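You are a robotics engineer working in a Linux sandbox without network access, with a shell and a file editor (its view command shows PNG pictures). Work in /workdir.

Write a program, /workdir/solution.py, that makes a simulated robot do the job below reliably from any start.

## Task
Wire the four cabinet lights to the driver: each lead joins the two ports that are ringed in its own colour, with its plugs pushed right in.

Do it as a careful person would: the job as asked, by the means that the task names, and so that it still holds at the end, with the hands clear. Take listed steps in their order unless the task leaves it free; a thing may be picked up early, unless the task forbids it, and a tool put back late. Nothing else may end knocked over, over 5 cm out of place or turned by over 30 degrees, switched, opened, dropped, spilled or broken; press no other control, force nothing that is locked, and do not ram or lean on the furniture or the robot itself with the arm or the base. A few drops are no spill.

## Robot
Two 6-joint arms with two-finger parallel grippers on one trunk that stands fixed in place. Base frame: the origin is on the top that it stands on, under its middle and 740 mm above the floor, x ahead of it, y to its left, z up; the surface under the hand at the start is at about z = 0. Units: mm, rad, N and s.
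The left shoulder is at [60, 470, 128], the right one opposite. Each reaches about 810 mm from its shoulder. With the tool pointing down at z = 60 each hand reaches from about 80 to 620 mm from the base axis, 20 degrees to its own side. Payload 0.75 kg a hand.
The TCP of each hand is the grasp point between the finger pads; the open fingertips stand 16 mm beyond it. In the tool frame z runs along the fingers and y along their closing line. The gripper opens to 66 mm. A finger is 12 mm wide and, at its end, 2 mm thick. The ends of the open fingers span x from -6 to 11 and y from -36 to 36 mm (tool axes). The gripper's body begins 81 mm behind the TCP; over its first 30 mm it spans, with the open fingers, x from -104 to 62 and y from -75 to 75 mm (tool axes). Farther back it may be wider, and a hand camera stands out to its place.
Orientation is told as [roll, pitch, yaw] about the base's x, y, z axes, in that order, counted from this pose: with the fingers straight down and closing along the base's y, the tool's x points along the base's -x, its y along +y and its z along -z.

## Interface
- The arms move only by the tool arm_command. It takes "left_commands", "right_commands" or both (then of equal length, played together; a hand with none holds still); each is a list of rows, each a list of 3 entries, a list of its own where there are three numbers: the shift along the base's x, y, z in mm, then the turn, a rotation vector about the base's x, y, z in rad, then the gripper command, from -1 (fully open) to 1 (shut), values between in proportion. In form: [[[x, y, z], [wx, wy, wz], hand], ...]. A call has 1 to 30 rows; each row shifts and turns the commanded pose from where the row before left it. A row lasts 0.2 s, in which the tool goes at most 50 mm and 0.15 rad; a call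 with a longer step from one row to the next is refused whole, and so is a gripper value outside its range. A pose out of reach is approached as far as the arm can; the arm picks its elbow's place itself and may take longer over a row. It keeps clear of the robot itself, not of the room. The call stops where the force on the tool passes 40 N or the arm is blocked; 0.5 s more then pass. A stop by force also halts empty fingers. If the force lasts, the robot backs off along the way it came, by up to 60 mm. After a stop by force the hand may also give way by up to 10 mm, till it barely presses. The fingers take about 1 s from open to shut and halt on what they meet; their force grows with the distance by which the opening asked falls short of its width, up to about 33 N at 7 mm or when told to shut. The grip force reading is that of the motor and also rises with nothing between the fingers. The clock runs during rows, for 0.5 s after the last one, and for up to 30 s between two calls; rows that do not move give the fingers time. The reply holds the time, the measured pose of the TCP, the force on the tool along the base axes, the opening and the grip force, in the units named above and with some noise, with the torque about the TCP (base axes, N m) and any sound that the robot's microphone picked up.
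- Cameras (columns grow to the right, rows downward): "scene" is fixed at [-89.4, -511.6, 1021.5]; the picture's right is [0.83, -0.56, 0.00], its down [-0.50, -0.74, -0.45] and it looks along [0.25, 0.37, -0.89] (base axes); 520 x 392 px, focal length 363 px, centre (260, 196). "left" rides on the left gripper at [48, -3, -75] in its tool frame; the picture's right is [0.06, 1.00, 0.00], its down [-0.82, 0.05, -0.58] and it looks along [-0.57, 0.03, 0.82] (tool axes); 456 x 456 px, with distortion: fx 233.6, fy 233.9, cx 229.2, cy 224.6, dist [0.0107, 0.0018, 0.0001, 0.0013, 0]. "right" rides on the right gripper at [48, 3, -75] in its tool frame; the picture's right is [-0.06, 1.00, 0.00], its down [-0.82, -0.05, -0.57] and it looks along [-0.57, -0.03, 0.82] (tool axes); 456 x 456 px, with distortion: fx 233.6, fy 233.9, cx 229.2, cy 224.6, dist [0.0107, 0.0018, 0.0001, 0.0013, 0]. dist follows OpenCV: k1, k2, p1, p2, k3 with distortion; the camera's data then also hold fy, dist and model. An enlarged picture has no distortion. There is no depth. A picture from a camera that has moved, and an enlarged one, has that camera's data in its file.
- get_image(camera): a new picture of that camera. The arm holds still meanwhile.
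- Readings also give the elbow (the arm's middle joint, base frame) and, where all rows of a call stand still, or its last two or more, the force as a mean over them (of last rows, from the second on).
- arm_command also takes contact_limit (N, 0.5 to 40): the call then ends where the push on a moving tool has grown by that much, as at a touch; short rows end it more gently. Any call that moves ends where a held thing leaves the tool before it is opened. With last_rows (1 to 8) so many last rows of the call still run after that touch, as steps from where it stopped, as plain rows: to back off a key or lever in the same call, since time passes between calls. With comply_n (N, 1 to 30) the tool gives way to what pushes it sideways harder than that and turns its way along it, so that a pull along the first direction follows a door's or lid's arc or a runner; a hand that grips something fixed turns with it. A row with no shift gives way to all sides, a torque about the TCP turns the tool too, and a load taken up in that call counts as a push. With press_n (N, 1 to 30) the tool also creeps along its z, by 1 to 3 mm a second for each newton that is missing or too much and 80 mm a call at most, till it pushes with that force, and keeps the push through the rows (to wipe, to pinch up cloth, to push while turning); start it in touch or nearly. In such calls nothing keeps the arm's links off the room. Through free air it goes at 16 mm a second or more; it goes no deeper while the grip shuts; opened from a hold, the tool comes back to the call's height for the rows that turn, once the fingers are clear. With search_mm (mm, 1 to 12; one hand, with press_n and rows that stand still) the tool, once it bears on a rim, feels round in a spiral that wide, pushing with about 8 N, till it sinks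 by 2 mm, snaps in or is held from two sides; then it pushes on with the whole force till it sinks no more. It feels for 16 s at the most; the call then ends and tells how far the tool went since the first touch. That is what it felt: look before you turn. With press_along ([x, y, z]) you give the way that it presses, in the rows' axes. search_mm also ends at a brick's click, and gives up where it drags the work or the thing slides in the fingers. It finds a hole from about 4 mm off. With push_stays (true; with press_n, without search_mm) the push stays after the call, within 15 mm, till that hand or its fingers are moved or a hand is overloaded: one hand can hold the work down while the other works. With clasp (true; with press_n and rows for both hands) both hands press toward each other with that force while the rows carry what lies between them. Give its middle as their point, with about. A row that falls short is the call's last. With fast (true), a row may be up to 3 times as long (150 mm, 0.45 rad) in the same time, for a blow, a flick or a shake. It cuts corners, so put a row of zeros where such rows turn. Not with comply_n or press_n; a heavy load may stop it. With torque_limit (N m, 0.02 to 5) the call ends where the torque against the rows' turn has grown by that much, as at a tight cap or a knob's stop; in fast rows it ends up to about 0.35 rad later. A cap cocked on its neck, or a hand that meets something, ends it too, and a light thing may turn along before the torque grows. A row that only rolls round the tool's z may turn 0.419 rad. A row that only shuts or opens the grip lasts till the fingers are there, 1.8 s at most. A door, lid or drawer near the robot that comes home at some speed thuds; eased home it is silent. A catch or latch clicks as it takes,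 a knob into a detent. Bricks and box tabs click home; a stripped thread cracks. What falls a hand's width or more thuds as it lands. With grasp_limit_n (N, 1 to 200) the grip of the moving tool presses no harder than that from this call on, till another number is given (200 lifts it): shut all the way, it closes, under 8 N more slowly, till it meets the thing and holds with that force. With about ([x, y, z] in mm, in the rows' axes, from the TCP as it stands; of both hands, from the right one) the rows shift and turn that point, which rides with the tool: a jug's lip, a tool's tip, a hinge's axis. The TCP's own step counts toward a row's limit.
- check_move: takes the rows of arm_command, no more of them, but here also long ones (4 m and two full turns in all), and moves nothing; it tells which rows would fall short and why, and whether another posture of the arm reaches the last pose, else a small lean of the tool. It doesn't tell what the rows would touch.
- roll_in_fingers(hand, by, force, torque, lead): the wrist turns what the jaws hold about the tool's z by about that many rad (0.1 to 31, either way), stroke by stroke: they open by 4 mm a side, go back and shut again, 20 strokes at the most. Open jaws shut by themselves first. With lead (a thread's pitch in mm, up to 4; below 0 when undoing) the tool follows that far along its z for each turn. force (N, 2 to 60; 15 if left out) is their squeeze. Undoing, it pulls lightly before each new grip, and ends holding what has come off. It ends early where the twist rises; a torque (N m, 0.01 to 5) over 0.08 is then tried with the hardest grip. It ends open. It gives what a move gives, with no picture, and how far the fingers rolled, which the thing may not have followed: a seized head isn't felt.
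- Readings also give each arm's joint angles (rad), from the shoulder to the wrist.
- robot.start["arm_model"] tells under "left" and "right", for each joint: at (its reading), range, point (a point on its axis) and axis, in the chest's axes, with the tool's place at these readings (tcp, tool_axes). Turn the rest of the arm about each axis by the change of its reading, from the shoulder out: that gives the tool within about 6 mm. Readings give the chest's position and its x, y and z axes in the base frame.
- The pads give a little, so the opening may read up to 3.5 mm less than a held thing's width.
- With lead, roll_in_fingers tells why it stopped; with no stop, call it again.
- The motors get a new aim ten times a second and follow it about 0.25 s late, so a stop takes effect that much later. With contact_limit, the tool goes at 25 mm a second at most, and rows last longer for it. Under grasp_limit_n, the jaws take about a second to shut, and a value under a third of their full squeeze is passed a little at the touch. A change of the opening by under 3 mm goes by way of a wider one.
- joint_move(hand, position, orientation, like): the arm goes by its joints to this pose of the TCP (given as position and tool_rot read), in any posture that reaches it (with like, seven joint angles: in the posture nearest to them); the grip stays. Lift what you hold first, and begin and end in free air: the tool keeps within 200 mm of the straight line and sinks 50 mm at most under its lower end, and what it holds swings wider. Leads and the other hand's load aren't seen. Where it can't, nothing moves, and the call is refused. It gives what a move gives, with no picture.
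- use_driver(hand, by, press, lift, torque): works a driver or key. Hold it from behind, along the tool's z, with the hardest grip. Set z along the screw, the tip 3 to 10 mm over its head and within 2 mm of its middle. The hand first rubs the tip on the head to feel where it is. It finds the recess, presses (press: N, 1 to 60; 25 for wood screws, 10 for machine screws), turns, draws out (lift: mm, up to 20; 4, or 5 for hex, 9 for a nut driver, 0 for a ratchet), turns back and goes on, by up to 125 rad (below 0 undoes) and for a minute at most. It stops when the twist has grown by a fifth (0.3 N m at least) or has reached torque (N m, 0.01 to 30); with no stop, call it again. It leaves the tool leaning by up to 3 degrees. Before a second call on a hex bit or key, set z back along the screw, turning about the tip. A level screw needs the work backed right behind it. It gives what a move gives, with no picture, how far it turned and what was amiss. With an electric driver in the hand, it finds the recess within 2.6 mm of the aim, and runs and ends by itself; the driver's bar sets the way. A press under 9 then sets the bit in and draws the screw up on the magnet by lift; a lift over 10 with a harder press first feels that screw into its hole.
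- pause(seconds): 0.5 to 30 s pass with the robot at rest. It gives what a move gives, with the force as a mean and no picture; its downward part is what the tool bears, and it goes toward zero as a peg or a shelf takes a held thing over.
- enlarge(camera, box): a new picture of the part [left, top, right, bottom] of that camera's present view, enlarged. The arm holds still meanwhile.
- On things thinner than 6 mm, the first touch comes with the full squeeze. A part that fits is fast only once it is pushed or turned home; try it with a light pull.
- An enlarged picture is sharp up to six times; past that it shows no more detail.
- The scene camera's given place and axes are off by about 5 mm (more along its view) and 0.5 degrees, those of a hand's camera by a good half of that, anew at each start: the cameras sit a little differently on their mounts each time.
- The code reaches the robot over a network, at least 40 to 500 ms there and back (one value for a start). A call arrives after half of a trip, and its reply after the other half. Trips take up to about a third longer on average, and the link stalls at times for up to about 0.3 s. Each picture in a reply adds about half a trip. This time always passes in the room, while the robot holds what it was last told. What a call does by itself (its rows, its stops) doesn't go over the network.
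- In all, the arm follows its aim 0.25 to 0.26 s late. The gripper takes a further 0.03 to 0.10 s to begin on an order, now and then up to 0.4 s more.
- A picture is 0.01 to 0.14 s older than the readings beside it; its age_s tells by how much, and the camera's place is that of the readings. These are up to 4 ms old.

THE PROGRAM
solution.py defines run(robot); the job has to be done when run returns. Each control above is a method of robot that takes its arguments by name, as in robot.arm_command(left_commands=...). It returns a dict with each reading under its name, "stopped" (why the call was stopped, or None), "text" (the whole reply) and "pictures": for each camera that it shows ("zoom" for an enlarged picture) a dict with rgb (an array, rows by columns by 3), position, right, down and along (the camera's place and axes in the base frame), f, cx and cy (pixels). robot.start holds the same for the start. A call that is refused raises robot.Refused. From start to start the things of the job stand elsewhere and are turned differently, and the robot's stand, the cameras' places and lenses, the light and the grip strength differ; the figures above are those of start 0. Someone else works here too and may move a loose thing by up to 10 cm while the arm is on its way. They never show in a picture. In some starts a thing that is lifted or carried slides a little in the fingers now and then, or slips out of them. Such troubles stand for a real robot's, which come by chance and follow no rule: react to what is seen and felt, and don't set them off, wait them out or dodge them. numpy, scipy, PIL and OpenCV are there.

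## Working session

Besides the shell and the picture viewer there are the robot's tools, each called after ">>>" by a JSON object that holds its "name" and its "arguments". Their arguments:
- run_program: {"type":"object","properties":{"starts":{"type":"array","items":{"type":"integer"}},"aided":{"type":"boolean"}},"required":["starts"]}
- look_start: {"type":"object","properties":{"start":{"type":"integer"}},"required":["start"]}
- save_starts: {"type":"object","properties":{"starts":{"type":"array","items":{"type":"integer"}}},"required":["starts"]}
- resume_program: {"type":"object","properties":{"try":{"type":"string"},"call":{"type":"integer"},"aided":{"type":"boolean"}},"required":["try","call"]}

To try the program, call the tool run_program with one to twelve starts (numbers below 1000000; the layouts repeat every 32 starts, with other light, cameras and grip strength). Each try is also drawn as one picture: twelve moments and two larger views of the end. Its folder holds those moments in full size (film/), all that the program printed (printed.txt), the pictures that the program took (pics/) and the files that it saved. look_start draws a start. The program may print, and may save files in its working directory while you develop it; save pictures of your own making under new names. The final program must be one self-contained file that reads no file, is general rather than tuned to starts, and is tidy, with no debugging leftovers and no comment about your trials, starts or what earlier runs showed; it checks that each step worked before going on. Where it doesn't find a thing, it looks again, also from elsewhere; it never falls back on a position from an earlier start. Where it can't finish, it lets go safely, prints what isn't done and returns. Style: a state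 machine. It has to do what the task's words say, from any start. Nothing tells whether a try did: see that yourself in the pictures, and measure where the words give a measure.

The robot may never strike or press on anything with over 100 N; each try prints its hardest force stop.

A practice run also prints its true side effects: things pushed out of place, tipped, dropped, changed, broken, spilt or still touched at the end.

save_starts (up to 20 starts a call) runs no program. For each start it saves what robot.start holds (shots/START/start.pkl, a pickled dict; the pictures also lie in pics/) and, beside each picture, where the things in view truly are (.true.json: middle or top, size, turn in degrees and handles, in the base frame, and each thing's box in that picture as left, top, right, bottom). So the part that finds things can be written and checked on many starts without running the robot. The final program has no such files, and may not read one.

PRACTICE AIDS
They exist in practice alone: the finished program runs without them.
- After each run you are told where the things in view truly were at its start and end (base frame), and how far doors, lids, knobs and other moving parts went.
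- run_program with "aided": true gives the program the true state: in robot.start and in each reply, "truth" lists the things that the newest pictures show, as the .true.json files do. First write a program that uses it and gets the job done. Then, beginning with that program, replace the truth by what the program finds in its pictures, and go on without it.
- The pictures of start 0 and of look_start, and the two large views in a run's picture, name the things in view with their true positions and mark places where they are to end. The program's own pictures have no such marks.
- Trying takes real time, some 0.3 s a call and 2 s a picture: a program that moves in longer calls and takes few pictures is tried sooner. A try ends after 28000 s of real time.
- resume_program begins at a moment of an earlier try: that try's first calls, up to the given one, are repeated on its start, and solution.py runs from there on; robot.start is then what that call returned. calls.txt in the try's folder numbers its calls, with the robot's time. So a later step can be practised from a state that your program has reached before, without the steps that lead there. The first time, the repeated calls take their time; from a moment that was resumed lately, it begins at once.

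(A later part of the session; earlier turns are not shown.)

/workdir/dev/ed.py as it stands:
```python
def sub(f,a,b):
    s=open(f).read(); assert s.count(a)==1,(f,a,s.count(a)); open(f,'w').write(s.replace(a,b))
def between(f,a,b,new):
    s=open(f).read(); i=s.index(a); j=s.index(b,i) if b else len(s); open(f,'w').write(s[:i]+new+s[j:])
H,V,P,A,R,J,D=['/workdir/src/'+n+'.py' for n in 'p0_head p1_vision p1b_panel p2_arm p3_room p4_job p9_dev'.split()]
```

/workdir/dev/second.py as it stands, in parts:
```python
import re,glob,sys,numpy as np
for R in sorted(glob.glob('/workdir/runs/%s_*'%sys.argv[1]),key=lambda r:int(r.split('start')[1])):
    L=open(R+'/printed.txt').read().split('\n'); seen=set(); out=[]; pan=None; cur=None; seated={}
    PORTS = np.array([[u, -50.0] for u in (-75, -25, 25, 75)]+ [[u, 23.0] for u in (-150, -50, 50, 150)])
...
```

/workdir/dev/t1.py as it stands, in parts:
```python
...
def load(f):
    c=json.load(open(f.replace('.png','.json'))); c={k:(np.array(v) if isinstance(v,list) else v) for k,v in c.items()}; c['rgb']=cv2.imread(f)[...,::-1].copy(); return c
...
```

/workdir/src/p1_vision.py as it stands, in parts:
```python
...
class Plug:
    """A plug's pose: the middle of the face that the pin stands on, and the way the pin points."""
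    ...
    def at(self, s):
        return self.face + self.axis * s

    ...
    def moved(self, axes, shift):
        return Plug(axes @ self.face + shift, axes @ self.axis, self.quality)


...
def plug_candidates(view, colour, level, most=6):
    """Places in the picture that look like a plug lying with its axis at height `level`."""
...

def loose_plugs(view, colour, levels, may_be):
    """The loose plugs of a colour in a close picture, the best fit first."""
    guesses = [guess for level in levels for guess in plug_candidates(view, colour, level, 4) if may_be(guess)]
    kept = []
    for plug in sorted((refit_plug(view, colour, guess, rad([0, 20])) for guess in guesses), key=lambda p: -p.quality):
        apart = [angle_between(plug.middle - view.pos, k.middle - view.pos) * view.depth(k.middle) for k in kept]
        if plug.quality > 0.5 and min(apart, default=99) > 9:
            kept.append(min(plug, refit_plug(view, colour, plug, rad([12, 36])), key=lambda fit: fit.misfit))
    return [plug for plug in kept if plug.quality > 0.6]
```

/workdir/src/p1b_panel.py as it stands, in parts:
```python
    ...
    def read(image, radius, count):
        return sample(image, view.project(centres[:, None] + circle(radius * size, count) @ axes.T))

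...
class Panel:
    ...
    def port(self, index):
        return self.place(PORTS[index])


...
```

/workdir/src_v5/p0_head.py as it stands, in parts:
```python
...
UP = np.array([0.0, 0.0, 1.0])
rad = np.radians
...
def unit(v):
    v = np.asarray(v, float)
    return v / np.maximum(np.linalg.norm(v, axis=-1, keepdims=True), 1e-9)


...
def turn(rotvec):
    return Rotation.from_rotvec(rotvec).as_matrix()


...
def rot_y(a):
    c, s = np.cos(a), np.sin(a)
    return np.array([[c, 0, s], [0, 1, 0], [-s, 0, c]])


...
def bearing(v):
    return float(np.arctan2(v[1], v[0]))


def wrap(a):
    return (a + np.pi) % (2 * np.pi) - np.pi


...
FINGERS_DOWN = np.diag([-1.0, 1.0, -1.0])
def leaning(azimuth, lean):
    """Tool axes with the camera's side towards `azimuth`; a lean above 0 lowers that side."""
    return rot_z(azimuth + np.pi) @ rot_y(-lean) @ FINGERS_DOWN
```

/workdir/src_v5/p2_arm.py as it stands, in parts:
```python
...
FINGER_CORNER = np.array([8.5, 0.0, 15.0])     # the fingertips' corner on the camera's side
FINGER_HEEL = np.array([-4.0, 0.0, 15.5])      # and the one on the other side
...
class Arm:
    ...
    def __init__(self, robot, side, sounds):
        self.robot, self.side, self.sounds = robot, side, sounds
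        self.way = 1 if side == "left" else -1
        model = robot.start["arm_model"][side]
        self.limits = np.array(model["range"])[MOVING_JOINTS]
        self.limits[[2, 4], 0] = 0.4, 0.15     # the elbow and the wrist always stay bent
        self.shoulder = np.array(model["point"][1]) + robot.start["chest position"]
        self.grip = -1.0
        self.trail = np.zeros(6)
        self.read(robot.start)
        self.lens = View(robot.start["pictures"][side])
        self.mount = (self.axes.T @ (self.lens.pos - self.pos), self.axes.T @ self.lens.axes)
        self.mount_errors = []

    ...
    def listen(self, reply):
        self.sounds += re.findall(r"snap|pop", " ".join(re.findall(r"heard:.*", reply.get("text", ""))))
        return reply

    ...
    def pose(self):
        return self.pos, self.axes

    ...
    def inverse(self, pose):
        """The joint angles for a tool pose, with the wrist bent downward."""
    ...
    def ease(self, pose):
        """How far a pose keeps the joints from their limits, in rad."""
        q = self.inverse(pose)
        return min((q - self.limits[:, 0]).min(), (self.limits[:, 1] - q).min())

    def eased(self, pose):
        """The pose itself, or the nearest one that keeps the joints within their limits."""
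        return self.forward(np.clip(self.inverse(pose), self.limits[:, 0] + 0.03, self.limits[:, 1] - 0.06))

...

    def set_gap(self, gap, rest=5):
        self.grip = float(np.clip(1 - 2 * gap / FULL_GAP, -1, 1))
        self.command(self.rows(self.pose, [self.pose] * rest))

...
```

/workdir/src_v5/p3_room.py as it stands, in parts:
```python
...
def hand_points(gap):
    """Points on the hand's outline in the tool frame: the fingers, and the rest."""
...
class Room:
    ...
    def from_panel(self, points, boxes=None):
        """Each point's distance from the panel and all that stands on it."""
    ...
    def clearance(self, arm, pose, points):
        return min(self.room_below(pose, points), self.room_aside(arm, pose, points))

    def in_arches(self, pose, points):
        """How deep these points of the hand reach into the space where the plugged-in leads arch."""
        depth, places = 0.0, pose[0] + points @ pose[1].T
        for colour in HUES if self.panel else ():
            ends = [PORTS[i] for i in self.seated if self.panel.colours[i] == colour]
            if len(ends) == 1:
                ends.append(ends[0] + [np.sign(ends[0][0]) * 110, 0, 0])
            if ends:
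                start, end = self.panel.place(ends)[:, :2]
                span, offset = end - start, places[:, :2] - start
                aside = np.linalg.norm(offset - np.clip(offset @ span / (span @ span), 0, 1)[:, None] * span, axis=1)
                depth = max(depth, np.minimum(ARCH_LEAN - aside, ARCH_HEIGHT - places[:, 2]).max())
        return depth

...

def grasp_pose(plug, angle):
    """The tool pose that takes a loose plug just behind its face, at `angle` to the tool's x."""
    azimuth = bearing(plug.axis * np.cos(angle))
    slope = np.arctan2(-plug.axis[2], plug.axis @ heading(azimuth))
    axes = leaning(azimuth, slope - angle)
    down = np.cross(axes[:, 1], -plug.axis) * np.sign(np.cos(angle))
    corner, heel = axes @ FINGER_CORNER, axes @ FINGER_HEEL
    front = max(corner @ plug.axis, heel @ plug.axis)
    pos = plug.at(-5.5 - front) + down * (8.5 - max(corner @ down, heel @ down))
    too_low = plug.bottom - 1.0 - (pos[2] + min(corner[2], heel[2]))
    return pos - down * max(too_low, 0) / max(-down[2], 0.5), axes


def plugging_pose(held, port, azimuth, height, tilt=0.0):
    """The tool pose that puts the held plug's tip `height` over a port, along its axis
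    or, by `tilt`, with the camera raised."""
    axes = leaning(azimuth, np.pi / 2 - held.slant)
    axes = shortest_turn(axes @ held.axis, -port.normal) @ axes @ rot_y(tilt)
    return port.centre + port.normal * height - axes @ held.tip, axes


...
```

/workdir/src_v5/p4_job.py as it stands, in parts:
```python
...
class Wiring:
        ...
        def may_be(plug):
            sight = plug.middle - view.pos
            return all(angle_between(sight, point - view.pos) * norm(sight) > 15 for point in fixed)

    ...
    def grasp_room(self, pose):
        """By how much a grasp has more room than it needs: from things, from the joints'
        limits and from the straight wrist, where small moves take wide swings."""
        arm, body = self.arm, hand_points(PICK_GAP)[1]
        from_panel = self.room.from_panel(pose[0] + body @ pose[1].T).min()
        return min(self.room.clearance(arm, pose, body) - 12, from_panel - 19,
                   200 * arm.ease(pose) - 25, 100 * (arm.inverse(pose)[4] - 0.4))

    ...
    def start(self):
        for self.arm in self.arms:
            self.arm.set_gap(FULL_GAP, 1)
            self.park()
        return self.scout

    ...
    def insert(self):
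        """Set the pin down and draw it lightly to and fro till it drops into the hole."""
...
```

```bash
cd /workdir; sed -n 300,630p src/p4_job.py; cat src/p9_dev.py
```

```text
    # states

    def start(self):
        for self.arm in self.arms:
            self.arm.set_gap(FULL_GAP, 1)
            self.park()
        return self.scout

    def scout(self):
        """Each hand looks over its own side of the bench; the leads that it sees are its work."""
        for self.arm in self.arms:
            area = np.array([[x, y * self.arm.way, 0.0] for x in (220, 340, 460, 580) for y in (290, 410, 530)])
            view = self.look_at(area, 320)
            self.arm.learn_mount(view)
            for colour in HUES:
                if colour not in self.worker:
                    plugs = [plug for plug in self.spot_plugs(view, colour) if plug.middle[1] * self.arm.way > 0]
                    if plugs:
                        self.worker[colour] = self.arm
                        self.last_seen[colour] = np.mean([plug.middle for plug in plugs], 0)
            self.park()
        return self.survey

    def survey(self):
        """Find the panel and its ports' colours, and see that the seated plugs are still there."""
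        if not self.held:
            self.arm.set_gap(FULL_GAP, 1)
        panel = self.room.panel or Panel(np.array([320.0, 0.0, 0.0]), rot_z(-np.pi / 2), self.colours)
        for attempt in range(6):
            view = self.look_at(panel.place(PORTS), 310, attempt)
            seen = find_panel(view, self.colours)
            if seen:
                panel = self.room.panel = seen
                self.colours = seen.colours
                for i in sorted(self.room.seated):
                    if may_be_empty(view, self.colours[i], panel.port(i)):
                        self.examine(i, Port(panel.port(i), panel.axes[:, 2], 0.0), 6)
                if all(self.colours):
                    return self.carry if self.held else self.choose
        raise Trouble("the panel's ports can't be made out")

    def choose(self):
        """Work from the panel's middle outward, and give every lead its first plug before any its
        second: a finished lead's loop tends to fall over the middle, and would hide the ports there."""
        jobs, panel = [], self.room.panel
        for colour in HUES:
            ports = self.ports_of(colour)
            arm = self.worker.setdefault(colour, self.arms[int(panel.place(PORTS[ports]).mean(0)[1] < panel.origin[1])])
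            depth = {i: -PORTS[i, 0] * np.sign(panel.axes[1, 0]) * arm.way for i in ports if i not in self.room.seated}
            if depth:
                jobs.append((-len(depth), arm is not self.arm, -max(depth.values()), max(depth, key=depth.get), arm))
        if not jobs:
            return self.inspect
        *_, index, arm = min(jobs, key=lambda job: job[:4])
        if index != self.index:
            self.index, self.colour, self.tried_azimuths, self.misses, self.sweeps = index, self.colours[index], [], 0, 0
        if self.misses >= 5:
            self.worker[self.colour] = arm = self.arms[1 - self.arms.index(arm)]
            self.misses = 0
        if arm is self.arm:
            return self.find
        self.park()
        self.arm = arm
        return self.survey

    def find(self):
        """Look for the lead's loose plugs: where they should be, and then all about."""
        arm, anchor = self.arm, self.anchor()
        first = self.last_seen.get(self.colour, np.array([380.0, 400.0 * arm.way, 0.0]))
        if anchor is None:
            places = [first, first] + [np.array([x, y * arm.way, 0.0]) for y in (280, 460, 80, -120) for x in (290, 460)]
        else:
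            places = [anchor + reach * heading(bearing(first - anchor) - arm.way * rad(aside))
                      for reach in (160, 110) for aside in (15, 75, -50, 135, 200)]
        for attempt, place in enumerate(places, self.misses):
            view = self.look_at(place * [1, 1, 0] + np.vstack([circle(50, 4), circle(110, 8)]), 300, attempt)
            arm.learn_mount(view)
            self.plugs = self.spot_plugs(view, self.colour)
            if self.plugs:
                self.last_seen[self.colour] = self.plugs[0].middle
                return self.approach
        raise Trouble("no loose %s plug is to be seen" % self.colour)

    def approach(self):
        """Bring the open fingers over the plug that is easiest to take."""
        arm, options = self.arm, []
        for plug in self.plugs:
            for rank, angle in enumerate(np.r_[SLANTS, SPARE_SLANTS]):
                room = self.grasp_room(grasp_pose(plug, angle))
                on_arch = self.anchor() is not None and rad(33) < angle - plug.dip < np.pi / 2
                if room > 0 and not on_arch:
                    options.append((rank - plug.quality - min(room, 10) / 20, angle, plug))
        for _, angle, plug in sorted(options, key=lambda option: option[0]):
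            pos, axes = grasp_pose(plug, angle)
            if self.go((pos + UP * 75, axes), then=[(pos, axes)]):
                self.plugs, self.angle = [self.see_again(plug, (70, 120))], angle
                pos, axes = self.grasp_at(self.plugs[0])
                arm.set_gap(PICK_GAP, 1)
                arm.nudge((pos + UP * 24, axes))
                return self.grasp
        self.misses += 2
        raise Trouble("no grip on the %s plug is within reach" % self.colour)

    def grasp(self):
        """Go down round the plug, shut the fingers and lift it."""
        arm, plug, touch = self.arm, self.plugs[0], self.touch_force()
        for attempt in range(6):
            self.plugs = [plug] = [self.see_again(plug)]
            goal, axes = self.grasp_at(plug)
            pos = np.r_[goal[:2], max(goal[2], self.lowest(touch)) if attempt else goal[2] + 3.5]
            off = pos - arm.pos
            if attempt and norm(off[:2]) < 1.6 and abs(off[2]) < 1.3:
                break
            arm.nudge((pos, axes), 6.0)
        if arm.pos[2] - goal[2] > 6.0:
            return self.sweep_out
        taken = arm.in_tool(plug)
        self.held = Plug(taken.face * [1, 0, 1], taken.axis * [1, 0, 1])
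        arm.set_gap(0.0, 6)
        self.check_grip()
        self.rise(55)
        self.check_grip()
        return self.carry if self.angle < np.pi / 2 and self.measure_grip() else self.lay_down

    def sweep_out(self):
        """A finger has come down on something beside the plug: slide it off that, and with
        it sweep the plug into the open."""
        arm, plug = self.arm, self.plugs[0]
        self.sweeps += 1
        if self.sweeps % 4 == 0:
            raise Trouble("the fingers can't get down round the %s plug" % self.colour)
        (start, axes), goal = arm.pose, grasp_pose(plug, self.angle)[0]
        across = unit(axes[:, 1] * [1, 1, 0])
        left, right = self.room.from_panel(plug.middle + np.outer([25, -25], across))
        way = across * np.sign(left - right + 1e-3) * (-1 if self.sweeps % 4 == 3 else 1)
        for step in range(1, 8):
            arm.nudge((np.r_[(start + 4 * step * way)[:2], max(goal[2] + 1.5, self.lowest(5.0))], axes), 4.0)
        arm.shift(-6 * way)
        self.rise(20)
        self.plugs = [Plug(plug.face + 18 * way, plug.axis)]
        return self.grasp

    def lay_down(self):
        """Put the plug down in the open to take it anew. The fingers stay low on both
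        sides of it while the hand turns, for its cable would spring it away."""
        arm, reversed_grip = self.arm, abs(self.held.slant) > np.pi / 2
        plug = self.put_down()
        if reversed_grip:
            arm.set_gap(PICK_GAP, 1)
            self.rise(70)
            return self.survey
        self.plugs = [plug]
        pos, axes = grasp_pose(plug, self.angle)
        arm.nudge((pos + UP * 2, axes))
        return self.grasp

    def carry(self):
        """Bring the plug over its port, with the hand on the side that has most room. A lead's first
        plug comes in low from the panel's end, so that the other one trails on the free bench.
        The second comes in from the hand's side, which brushes cables away behind the port."""
        arm, panel = self.arm, self.room.panel
        self.port = Port(panel.port(self.index), UP, 0.0)
        levels = (100, 130, 160, 190, 220)
        outward = panel.axes[:, 0] * np.sign(PORTS[self.index, 0])
        back = -panel.axes[:, 1] * (0.2 if PORTS[self.index, 1] > 0 else 0.8)
        trailing = self.anchor() is None and norm(self.port.centre - arm.pos) > 200
        for self.azimuth in self.azimuths(self.held):
            pos, axes = over = self.over_port(self.held, self.azimuth)
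            home = plugging_pose(self.held, self.port, self.azimuth, -PIN_LENGTH)
            then = [home, drawn_back(home, RETREAT)]
            way_in = 170 * unit((outward + back) * [1, 1, 0]) + UP * 20 if trailing else 50 * heading(self.azimuth)
            beside = (pos + way_in, axes)
            arrived = (self.room.clearance(arm, beside, hand_points(0)[1]) > 20
                       and self.go(beside, levels[:3] if trailing else levels, [over] + then)
                       and self.go(over, levels[:2]))
            if arrived or self.go(over, levels, then):
                self.tried_azimuths.append(self.azimuth)
                return self.align if self.measure_grip() else self.lay_down
        raise Trouble("the %s port is out of reach" % self.colour)

    def align(self):
        """Steer the pin over the hole by what the camera sees. A push makes the tip
        creep away from the hand, so it is set a little to the hand's side."""
        self.sounds.clear()
        for aside in (18, -36, None):
            if self.sight_port(45, 90):
                break
            if aside is None:
                raise Trouble("the %s port can't be made out" % self.colour)
            self.arm.shift(aside * heading(self.azimuth + np.pi / 2) + UP * 4)
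        for _ in range(3):
            self.steer(0.5, 20, 2.0)
            if not (self.sight_port(12, 46) or self.sight_port(30, 85)):
                raise Trouble("the %s port can't be made out" % self.colour)
            if norm(self.tip_offset() - [0.5, 0, 20]) < 10:
                break
        for _ in range(3):
            if not self.grip_will_do():
                self.rise(50)
                return self.lay_down
            self.steer(0.5, 3.5, 0.8)
            self.sight_port(6, 36)
            if norm(self.tip_offset()[:2] - [0.5, 0]) < 1.3:
                break
        if self.tip_offset()[2] > 7 or norm(self.tip_offset()[:2]) > 5:
            raise Trouble("something keeps the hand from the %s port" % self.colour)
        return self.insert

    def insert(self):
        """Set the pin down and draw it lightly to and fro till it drops into the hole."""
        for along in (0.5, -0.3, -1.0, -1.0, -1.5, -2.5, -3.5, 0.0, 2.0, 3.5):
            self.aim(along, -4.0 if self.arm.upward_force < 13 else self.tip_offset()[2], 3.0)
            self.sight_port(6, 36)
            if self.snapped() or self.tip_offset()[2] < -2.7:
                return self.push
        raise Trouble("the %s plug didn't find its hole" % self.colour)

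    def push(self):
        self.push_home()
        if not self.snapped():
            raise Trouble("the %s plug didn't snap in" % self.colour)
        return self.release

    def release(self):
        """Let go, draw the fingers back from the plug and its cable, and see that it stands right in."""
        arm = self.arm
        self.held = None
        self.room.seated.add(self.index)
        self.right_in.pop(self.index, None)
        arm.set_gap(PICK_GAP - 3)
        arm.shift(UP * 6)
        arm.nudge(drawn_back(arm.pose, RETREAT))
        self.port = self.examine(self.index, self.port, 10) or self.port
        if self.index in self.proud():
            return self.regrip
        arm.shift(UP * 70 - 20 * arm.axes[:, 2] * (self.room.room_aside(arm, arm.pose, hand_points(0)[1]) > 40), 25.0)
        return self.survey

    def inspect(self):
        """Look at every plug from the side once more: the hand may have brushed it since it snapped in."""
        panel = self.room.panel
        self.right_in = {i: False for i in self.proud()}
        for side, attempt in itertools.product((-1, 1), range(4)):
            unseen = [i for i in sorted(self.room.seated - set(self.right_in)) if PORTS[i, 0] * side > 0]
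            if unseen:
                self.look_at(panel.place(PORTS[unseen]), 270, attempt, rad(48))
                offset, radius = np.zeros(3), 30
                for i in unseen:
                    port = self.examine(i, Port(panel.port(i) + offset, UP, 0.0), radius)
                    if port and port.quality > 0.45:
                        offset, radius = port.centre - panel.port(i), 14
        if len(self.room.seated) < len(PORTS):
            return self.survey
        return self.revisit if self.proud() else self.finish

    def revisit(self):
        """Bring the open fingers to a plug that stands too high in its port."""
        self.index = min(self.proud())
        self.colour = self.colours[self.index]
        if self.arm is not self.worker[self.colour]:
            self.park()
            self.arm = self.worker[self.colour]
            return self.survey
        self.port = Port(self.room.panel.port(self.index), UP, 0.0)
        for self.azimuth in self.azimuths(USUAL_GRIP):
            home = plugging_pose(USUAL_GRIP, self.port, self.azimuth, -PIN_LENGTH)
            self.arm.set_gap(PICK_GAP, 1)
            if self.go(drawn_back((home[0] + UP * 30, home[1]), RETREAT), (160, 190, 220), [home]):
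                self.tried_azimuths.append(self.azimuth)
                return self.regrip
        raise Trouble("the %s port is out of reach" % self.colour)

    def regrip(self):
        """Take hold of a plug that stands too high in its port, and push it again."""
        arm = self.arm
        self.setbacks += 1
        for back, radius in ((RETREAT, 30), (22, 12), (0, 6), (0, 6)):
            port = self.examine(self.index, self.port, radius)
            if back == RETREAT and not port:
                raise Trouble("the %s port can't be made out" % self.colour)
            if back == RETREAT and (self.index not in self.proud() or self.setbacks > MOST_SETBACKS):
                return self.recover if self.setbacks <= MOST_SETBACKS else self.finish
            self.port = port or self.port
            arm.nudge(drawn_back(plugging_pose(USUAL_GRIP, self.port, self.azimuth, 4 - PIN_LENGTH), back))
        self.held = USUAL_GRIP
        arm.set_gap(0.0, 6)
        self.check_grip()
        self.sounds.clear()
        self.push_home()
        return self.release

    def recover(self):
        """Get clear after a setback, and take up the work from what is there now."""
        arm = self.arm
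        if self.held and arm.holds_plug and self.index not in self.room.seated:
            self.rise(max(105 - arm.pos[2], 0))
            if self.misses % 3 == 0 or not self.measure_grip():
                return self.lay_down
            return self.carry if self.misses % 3 == 1 and self.port and self.port.quality else self.survey
        if self.held:
            self.last_seen[self.colour], self.held = arm.pos * [1, 1, 0], None
        if arm.gap < PICK_GAP - 7:
            arm.set_gap(PICK_GAP - 3)
        self.rise(max(130 - arm.pos[2], 0))
        return self.survey

    def finish(self):
        """Let go of whatever is held, take the hands away and tell what isn't done."""
        steps = [self.put_down] if self.held and self.arm.holds_plug and self.index not in self.room.seated else []
        steps += [lambda: self.arm.set_gap(PICK_GAP), lambda: self.rise(max(130 - self.arm.pos[2], 0))]
        for self.arm in sorted(self.arms, key=lambda arm: arm is not self.arm):
            for step in steps + [self.park]:
                try:
                    step()
                except (Trouble, self.robot.Refused) as trouble:
                    print("While clearing the hands:", trouble)
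            steps, self.held = [], None
        missing = ["%s at the %s" % (self.colours[i] or "a plug", "driver" if PORTS[i, 1] < 0 else "light")
                   for i in range(len(PORTS)) if i not in self.room.seated - self.proud()]
        print("Not plugged in: " + ", ".join(missing) if missing else "All four lights are wired.")


def run(robot):
    Wiring(robot).run()


# ======== development tracing only
import pickle, time, functools, sys, traceback
np.set_printoptions(precision=1, suppress=True, linewidth=200)
CLOCK = [0.0, 0]
Plug.__repr__ = lambda p: 'Plug(%s brg %.0f dip %.0f q%.2f)' % (p.face, np.degrees(bearing(p.axis)), np.degrees(p.dip), p.quality)
def held_str(h): return 'held %s ang %.1f ahead %.1f q%.2f' % (h.face, np.degrees(np.arctan2(h.axis[2], h.axis[0])), (h.face - FINGER_CORNER) @ h.axis, h.quality)

def _wrap(owner, name, after=None, before=None):
    f = getattr(owner, name) if not isinstance(owner, dict) else owner[name]
    @functools.wraps(f)
    def g(*a, **k):
        if before: before(*a, **k)
        r = f(*a, **k)
        if after: after(r, *a, **k)
        return r
    if isinstance(owner, dict): owner[name] = g
    else: setattr(owner, name, g)

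def _cmd(r, arm, rows, **o):
    CLOCK[0] = r['clock']
    extra = [l for l in r['text'].split('\n') if not l.startswith(('left_', 'right_', 'clock', 'chest')) and 'joints allow' not in l and 'stops so far' not in l]
    if VERBOSE or extra or o:
        print('      %s t%.0f n%d' % (arm.side[0], r['clock'], len(rows)), arm.pos, 'F', np.array(r[arm.side + '_force']), 'gap', arm.gap, 'q5 %.2f' % arm.joints[4], [e[:110] for e in extra] or '')
VERBOSE = False
_wrap(Arm, 'command', _cmd)
def _take(r, arm, pic): CLOCK[1] += 1
_wrap(Arm, 'take', _take)
for _n in 'start scout survey choose find approach grasp lay_down carry align insert push release recover finish regrip revisit sweep_out inspect'.split():
    if hasattr(Wiring, _n):
        _wrap(Wiring, _n, before=lambda w, _n=_n: print('== %s t%.0f pic%d %s %s %s' % (_n, CLOCK[0], CLOCK[1], w.arm.side, w.colour, w.index)))
_wrap(Wiring, 'spot_plugs', lambda r, w, v, c: print('   spot', c, r))
_wrap(Wiring, 'see_again', lambda r, w, p, *a: print('   again', r, 'tool', w.arm.pos))
_wrap(Wiring, 'measure_grip', lambda r, w: print('   grip', held_str(w.held), r))
_wrap(Arm, 'learn_mount', lambda r, a, v: print('   mount', a.mount_errors[-1:], len(a.mount_errors)))
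def _off(w):
    d = w.arm.in_base(w.held).tip - w.port.centre; h = d @ w.port.normal; l = (d - h * w.port.normal) @ rot_z(w.azimuth)
    return 'off along %.1f across %.1f h %.1f' % (l[0], l[1], h)
_wrap(Wiring, 'sight_port', lambda r, w, *a: print('    port', w.port.centre, 'q%.2f' % w.port.quality, _off(w), 'az %.0f' % np.degrees(w.azimuth), held_str(w.held)))
_wrap(Wiring, 'release', before=lambda w: print('    SEATED', w.colour, _off(w)))
_wrap(Wiring, 'grasp', before=lambda w: print('    angle %.0f' % np.degrees(w.angle)))
_wrap(globals(), 'find_panel', lambda r, *a: print('   panel', r and (r.origin, round(np.degrees(bearing(r.axes[:, 0]))), ''.join((c or '?')[0] for c in r.colours))))
_wrap(Wiring, 'examine', lambda r, w, i, *a: print('    examine', i, 'pic%d' % CLOCK[1], r and 'q%.2f' % r.quality, w.right_in.get(i), '' if i in w.room.seated else 'EMPTY'))

MOST_SETBACKS = 12
def _limit(w):
    if CLOCK[0] > 1250: w.setbacks = 99
_wrap(Wiring, 'recover', before=_limit)
def _pushed(r, arm, pose, step=12.0):
    if step == 5.0: print('      push', arm.pos, 'F', arm.upward_force, 'q5 %.2f' % arm.joints[4])
_wrap(Arm, 'nudge', _pushed)
```

```bash
cd /workdir; cp -r src src_v5b; cat > /tmp/e1.py <<'EOF'
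from ed import *
sub(H,"import re\n","import re\nfrom collections import namedtuple\n")
sub(V,'''def loose_plugs(view, colour, levels, may_be):
    """The loose plugs of a colour in a close picture, the best fit first."""
    guesses = [guess for level in levels for guess in plug_candidates(view, colour, level, 4) if may_be(guess)]
''','''def loose_plugs(view, colour, levels, may_be, expected=()):
    """The loose plugs of a colour in a close picture, the best fit first."""
    guesses = [guess for level in levels for guess in plug_candidates(view, colour, level, 4) if may_be(guess)]
    guesses += expected
''')
sub(A,"= 0.4, 0.15     # the elbow","= 0.6, 0.15     # the elbow")
sub(A,"self.limits[:, 1] - 0.06))","self.limits[:, 1] - 0.08))")
sub(A,'''    def set_gap(self, gap, rest=5):''','''    def mend_posture(self):
        """Bend the elbow and the wrist their usual way again if either has gone straight or beyond."""
        if self.joints[2] < 0.45 or np.abs(self.joints - self.inverse(self.pose)).max() > 0.5:
            pos, axes = goal = self.eased((self.pos + UP * 60 - 30 * unit(self.pos - self.shoulder), self.axes))
            self.trail = np.zeros(6)
            self.read(self.listen(self.robot.joint_move(
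                hand=self.side, position=pos.tolist(), like=np.insert(self.inverse(goal), 2, 0.0).tolist(),
                orientation=Rotation.from_matrix(axes @ FINGERS_DOWN).as_euler("xyz").tolist())))

    def set_gap(self, gap, rest=5):''')

between(R,"def grasp_pose(plug, angle):","def plugging_pose",'''# ---------------------------------------------------------------- grips

PICK_GAP, LOOSE_GAP = 27.0, 17.0
# A plug is held at a slant to the tool's x, so that the hand stands beside it at the port.
LEAST_SLANT, BEST_SLANT, MOST_SLANT = rad([22.5, 40, 70])
USUAL_GRIP = Plug([11.5, 0.0, 19.5], rot_y(-BEST_SLANT)[:, 0])

# A way to take a loose plug: whether the pin points away from the camera's side,
# the hand's roll about the plug, and its lean.
Hold = namedtuple("Hold", "backward roll lean")
HOLDS = [Hold(*hold) for hold in itertools.product(
    (False, True), rad([0, -15, 15]), rad([-40, -35, -31, -27, -23, -18, -12, -6, 0, 8, 16]))]


def hold_cost(plug, hold):
    """How poor a hold is. With the dearer ones the plug has to be laid down and taken anew."""
    slant = plug.dip - hold.lean
    if hold.backward:
        cost = 12 + abs(plug.dip + hold.lean) / rad(10)
    elif LEAST_SLANT + rad(1) < slant < MOST_SLANT - rad(12):
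        cost = abs(slant - BEST_SLANT) / rad(4)
    else:
        cost = 7 + abs(slant - BEST_SLANT) / rad(10)
    return cost + 4.5 * (hold.roll != 0)


def grasp_pose(plug, hold):
    """The tool pose that takes a loose plug just behind its face."""
    axes = turn(plug.axis * hold.roll) @ leaning(bearing(plug.axis) + np.pi * hold.backward, hold.lean)
    down = np.cross(axes[:, 1], plug.axis if hold.backward else -plug.axis)
    corner, heel = axes @ FINGER_CORNER, axes @ FINGER_HEEL
    front = max(corner @ plug.axis, heel @ plug.axis)
    pos = plug.at(-5.5 - front) + down * (8.5 - max(corner @ down, heel @ down))
    lowest = pos[2] + min(corner[2], heel[2]) - abs(axes[2, 1]) * PICK_GAP / 2
    return pos - down * max(plug.bottom - 1.0 - lowest, 0) / max(-down[2], 0.5), axes


def laying_pose(held, plug, least_lean):
    """The tool pose that lays the held plug where `plug` lies, as flat as the hand's lean allows."""
    backward = held.axis[0] < 0
    lean = np.clip(wrap(np.pi * backward - held.slant), least_lean, rad(16))
    axes = leaning(bearing(plug.axis) + np.pi * backward, lean)
    laid = held.moved(axes, np.zeros(3))
    return (plug.face - laid.face) * [1, 1, 0] - UP * laid.bottom, axes


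''')
sub(R,'''    def in_arches(self, pose, points):''','''    def grasp_room(self, arm, pose):
        """By how much a grasp has more room than it needs: from things, from the joints'
        limits and from the straight wrist, where small moves take wide swings."""
        body = hand_points(PICK_GAP)[1]
        return min(self.clearance(arm, pose, body) - 12, self.from_panel(pose[0] + body @ pose[1].T).min() - 19,
                   200 * arm.ease(pose) - 25, 100 * (arm.inverse(pose)[4] - 0.4))

    def in_arches(self, pose, points):''')
EOF
PYTHONPATH=dev python3 /tmp/e1.py; python3 - <<'EOF'
import pickle
s=pickle.load(open('/workdir/shots/0/start.pkl','rb'))
print(s['arm_model']['left']['range'])
EOF
cat dev/lib.py | head -60; cat dev/second.py | head -60
```

```text
[[-3.05433, 3.05433], [-1.81514, 1.22173], [0.0, 0.0], [0.03491, 3.10669], [-3.05433, 3.05433], [-1.8326, 2.19911], [-3.05433, 3.05433]]
import sys,glob,json,pickle,time,os
exec(''.join(open(f).read() for f in sorted(glob.glob('/workdir/src/p*.py'))),globals())
np.set_printoptions(precision=2,suppress=True,linewidth=200)
def loadpic(f):
    c=json.load(open(f.replace('.png','.json'))); c['rgb']=cv2.imread(f)[...,::-1].copy(); return c
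def loadview(f): return View(loadpic(f))
def canvas(v,k=2): return cv2.resize(np.clip(v.rgb,0,255).astype(np.uint8),None,fx=k,fy=k,interpolation=cv2.INTER_CUBIC)
def dots(im,px,col=(255,0,255),k=2,r=1):
    for p in np.asarray(px).reshape(-1,2): cv2.circle(im,(int((p[0]+.5)*k*16-8),int((p[1]+.5)*k*16-8)),r*16,col,-1,cv2.LINE_AA,4)
def mont(ims,cols,path='view/a.png',scale=1):
    h=max(i.shape[0] for i in ims); w=max(i.shape[1] for i in ims); rows=(len(ims)+cols-1)//cols
    M=np.zeros((rows*h,cols*w,3),np.uint8)
    for k,i in enumerate(ims): M[k//cols*h:k//cols*h+i.shape[0],k%cols*w:k%cols*w+i.shape[1]]=i
    if scale!=1: M=cv2.resize(M,None,fx=scale,fy=scale,interpolation=cv2.INTER_AREA)
    cv2.imwrite('/workdir/'+path,M[...,::-1])
class Fake:
    def __init__(s,start): s.start=start
def fake_arm(side,view,start=0,shift=np.zeros(3)):
    """arm whose tool pose is derived from a view's camera pose"""
    d=pickle.load(open(f'/workdir/shots/{start%32}/start.pkl','rb')); a=Arm(Fake(d),side); v0=View(d['pictures'][side])
    Rct=a.axes.T@v0.axes; c=a.axes.T@(v0.pos-a.pos)
    a.axes=view.axes@Rct.T; a.pos=view.pos-a.axes@c; view.pos=view.pos+a.axes@shift; return a
def pics(run): 
    R=sorted(glob.glob(f'/workdir/runs/{run}*'))[-1]; return [None]+sorted(glob.glob(R+'/pics/*.png'))[3:]
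def arm_for(run,side,err=(0,0,0)):
    s=int(sorted(glob.glob(f'/workdir/runs/{run}*'))[-1].split('start')[1]); d=pickle.load(open(f'/workdir/shots/{s%32}/start.pkl','rb'))
    a=Arm(Fake(d),side,[]); a.mount_errors=[np.array(err,float)]; return a
import re,glob,sys,numpy as np
for R in sorted(glob.glob('/workdir/runs/%s_*'%sys.argv[1]),key=lambda r:int(r.split('start')[1])):
    L=open(R+'/printed.txt').read().split('\n'); seen=set(); out=[]; pan=None; cur=None; seated={}
    PORTS = np.array([[u, -50.0] for u in (-75, -25, 25, 75)]+ [[u, 23.0] for u in (-150, -50, 50, 150)])
    for l in L:
        m=re.match(r'   panel \(array\(\[(.*?)\]\), (-?\d+)',l)
        if m: pan=(np.array([float(x) for x in m[1].split(',')])[:2],np.radians(float(m[2])))
        m=re.match(r'== (\w+) t(\d+) pic\d+ (\w+) (\w+) (\w+)',l)
        if m: cur=m.groups()
        if 'SEATED' in l: seated.setdefault(cur[3],int(cur[4]))
        m=re.match(r'   spot (\w+) \[Plug\(\[(.*?)\] brg (-?\d+) dip (-?\d+)',l)
        if m and m[1] in seated and m[1] not in seen and cur[0]=='find':
            seen.add(m[1]); p=np.array([float(x) for x in m[2].split()]); c,s=np.cos(pan[1]),np.sin(pan[1]); Rm=np.array([[c,-s],[s,c]])
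            a=pan[0]+Rm@PORTS[seated[m[1]]]; d=p[:2]-a; uv=(p[:2]-pan[0])@Rm
            out.append('%s uv(%4.0f,%4.0f) r%3.0f b%4.0f h%4s d%2s'%(m[1][0],*uv,np.hypot(*d),np.degrees(np.arctan2(d[1],d[0])),m[3],m[4]))
    print(R.split('start')[1].rjust(3),' | '.join(out))
```

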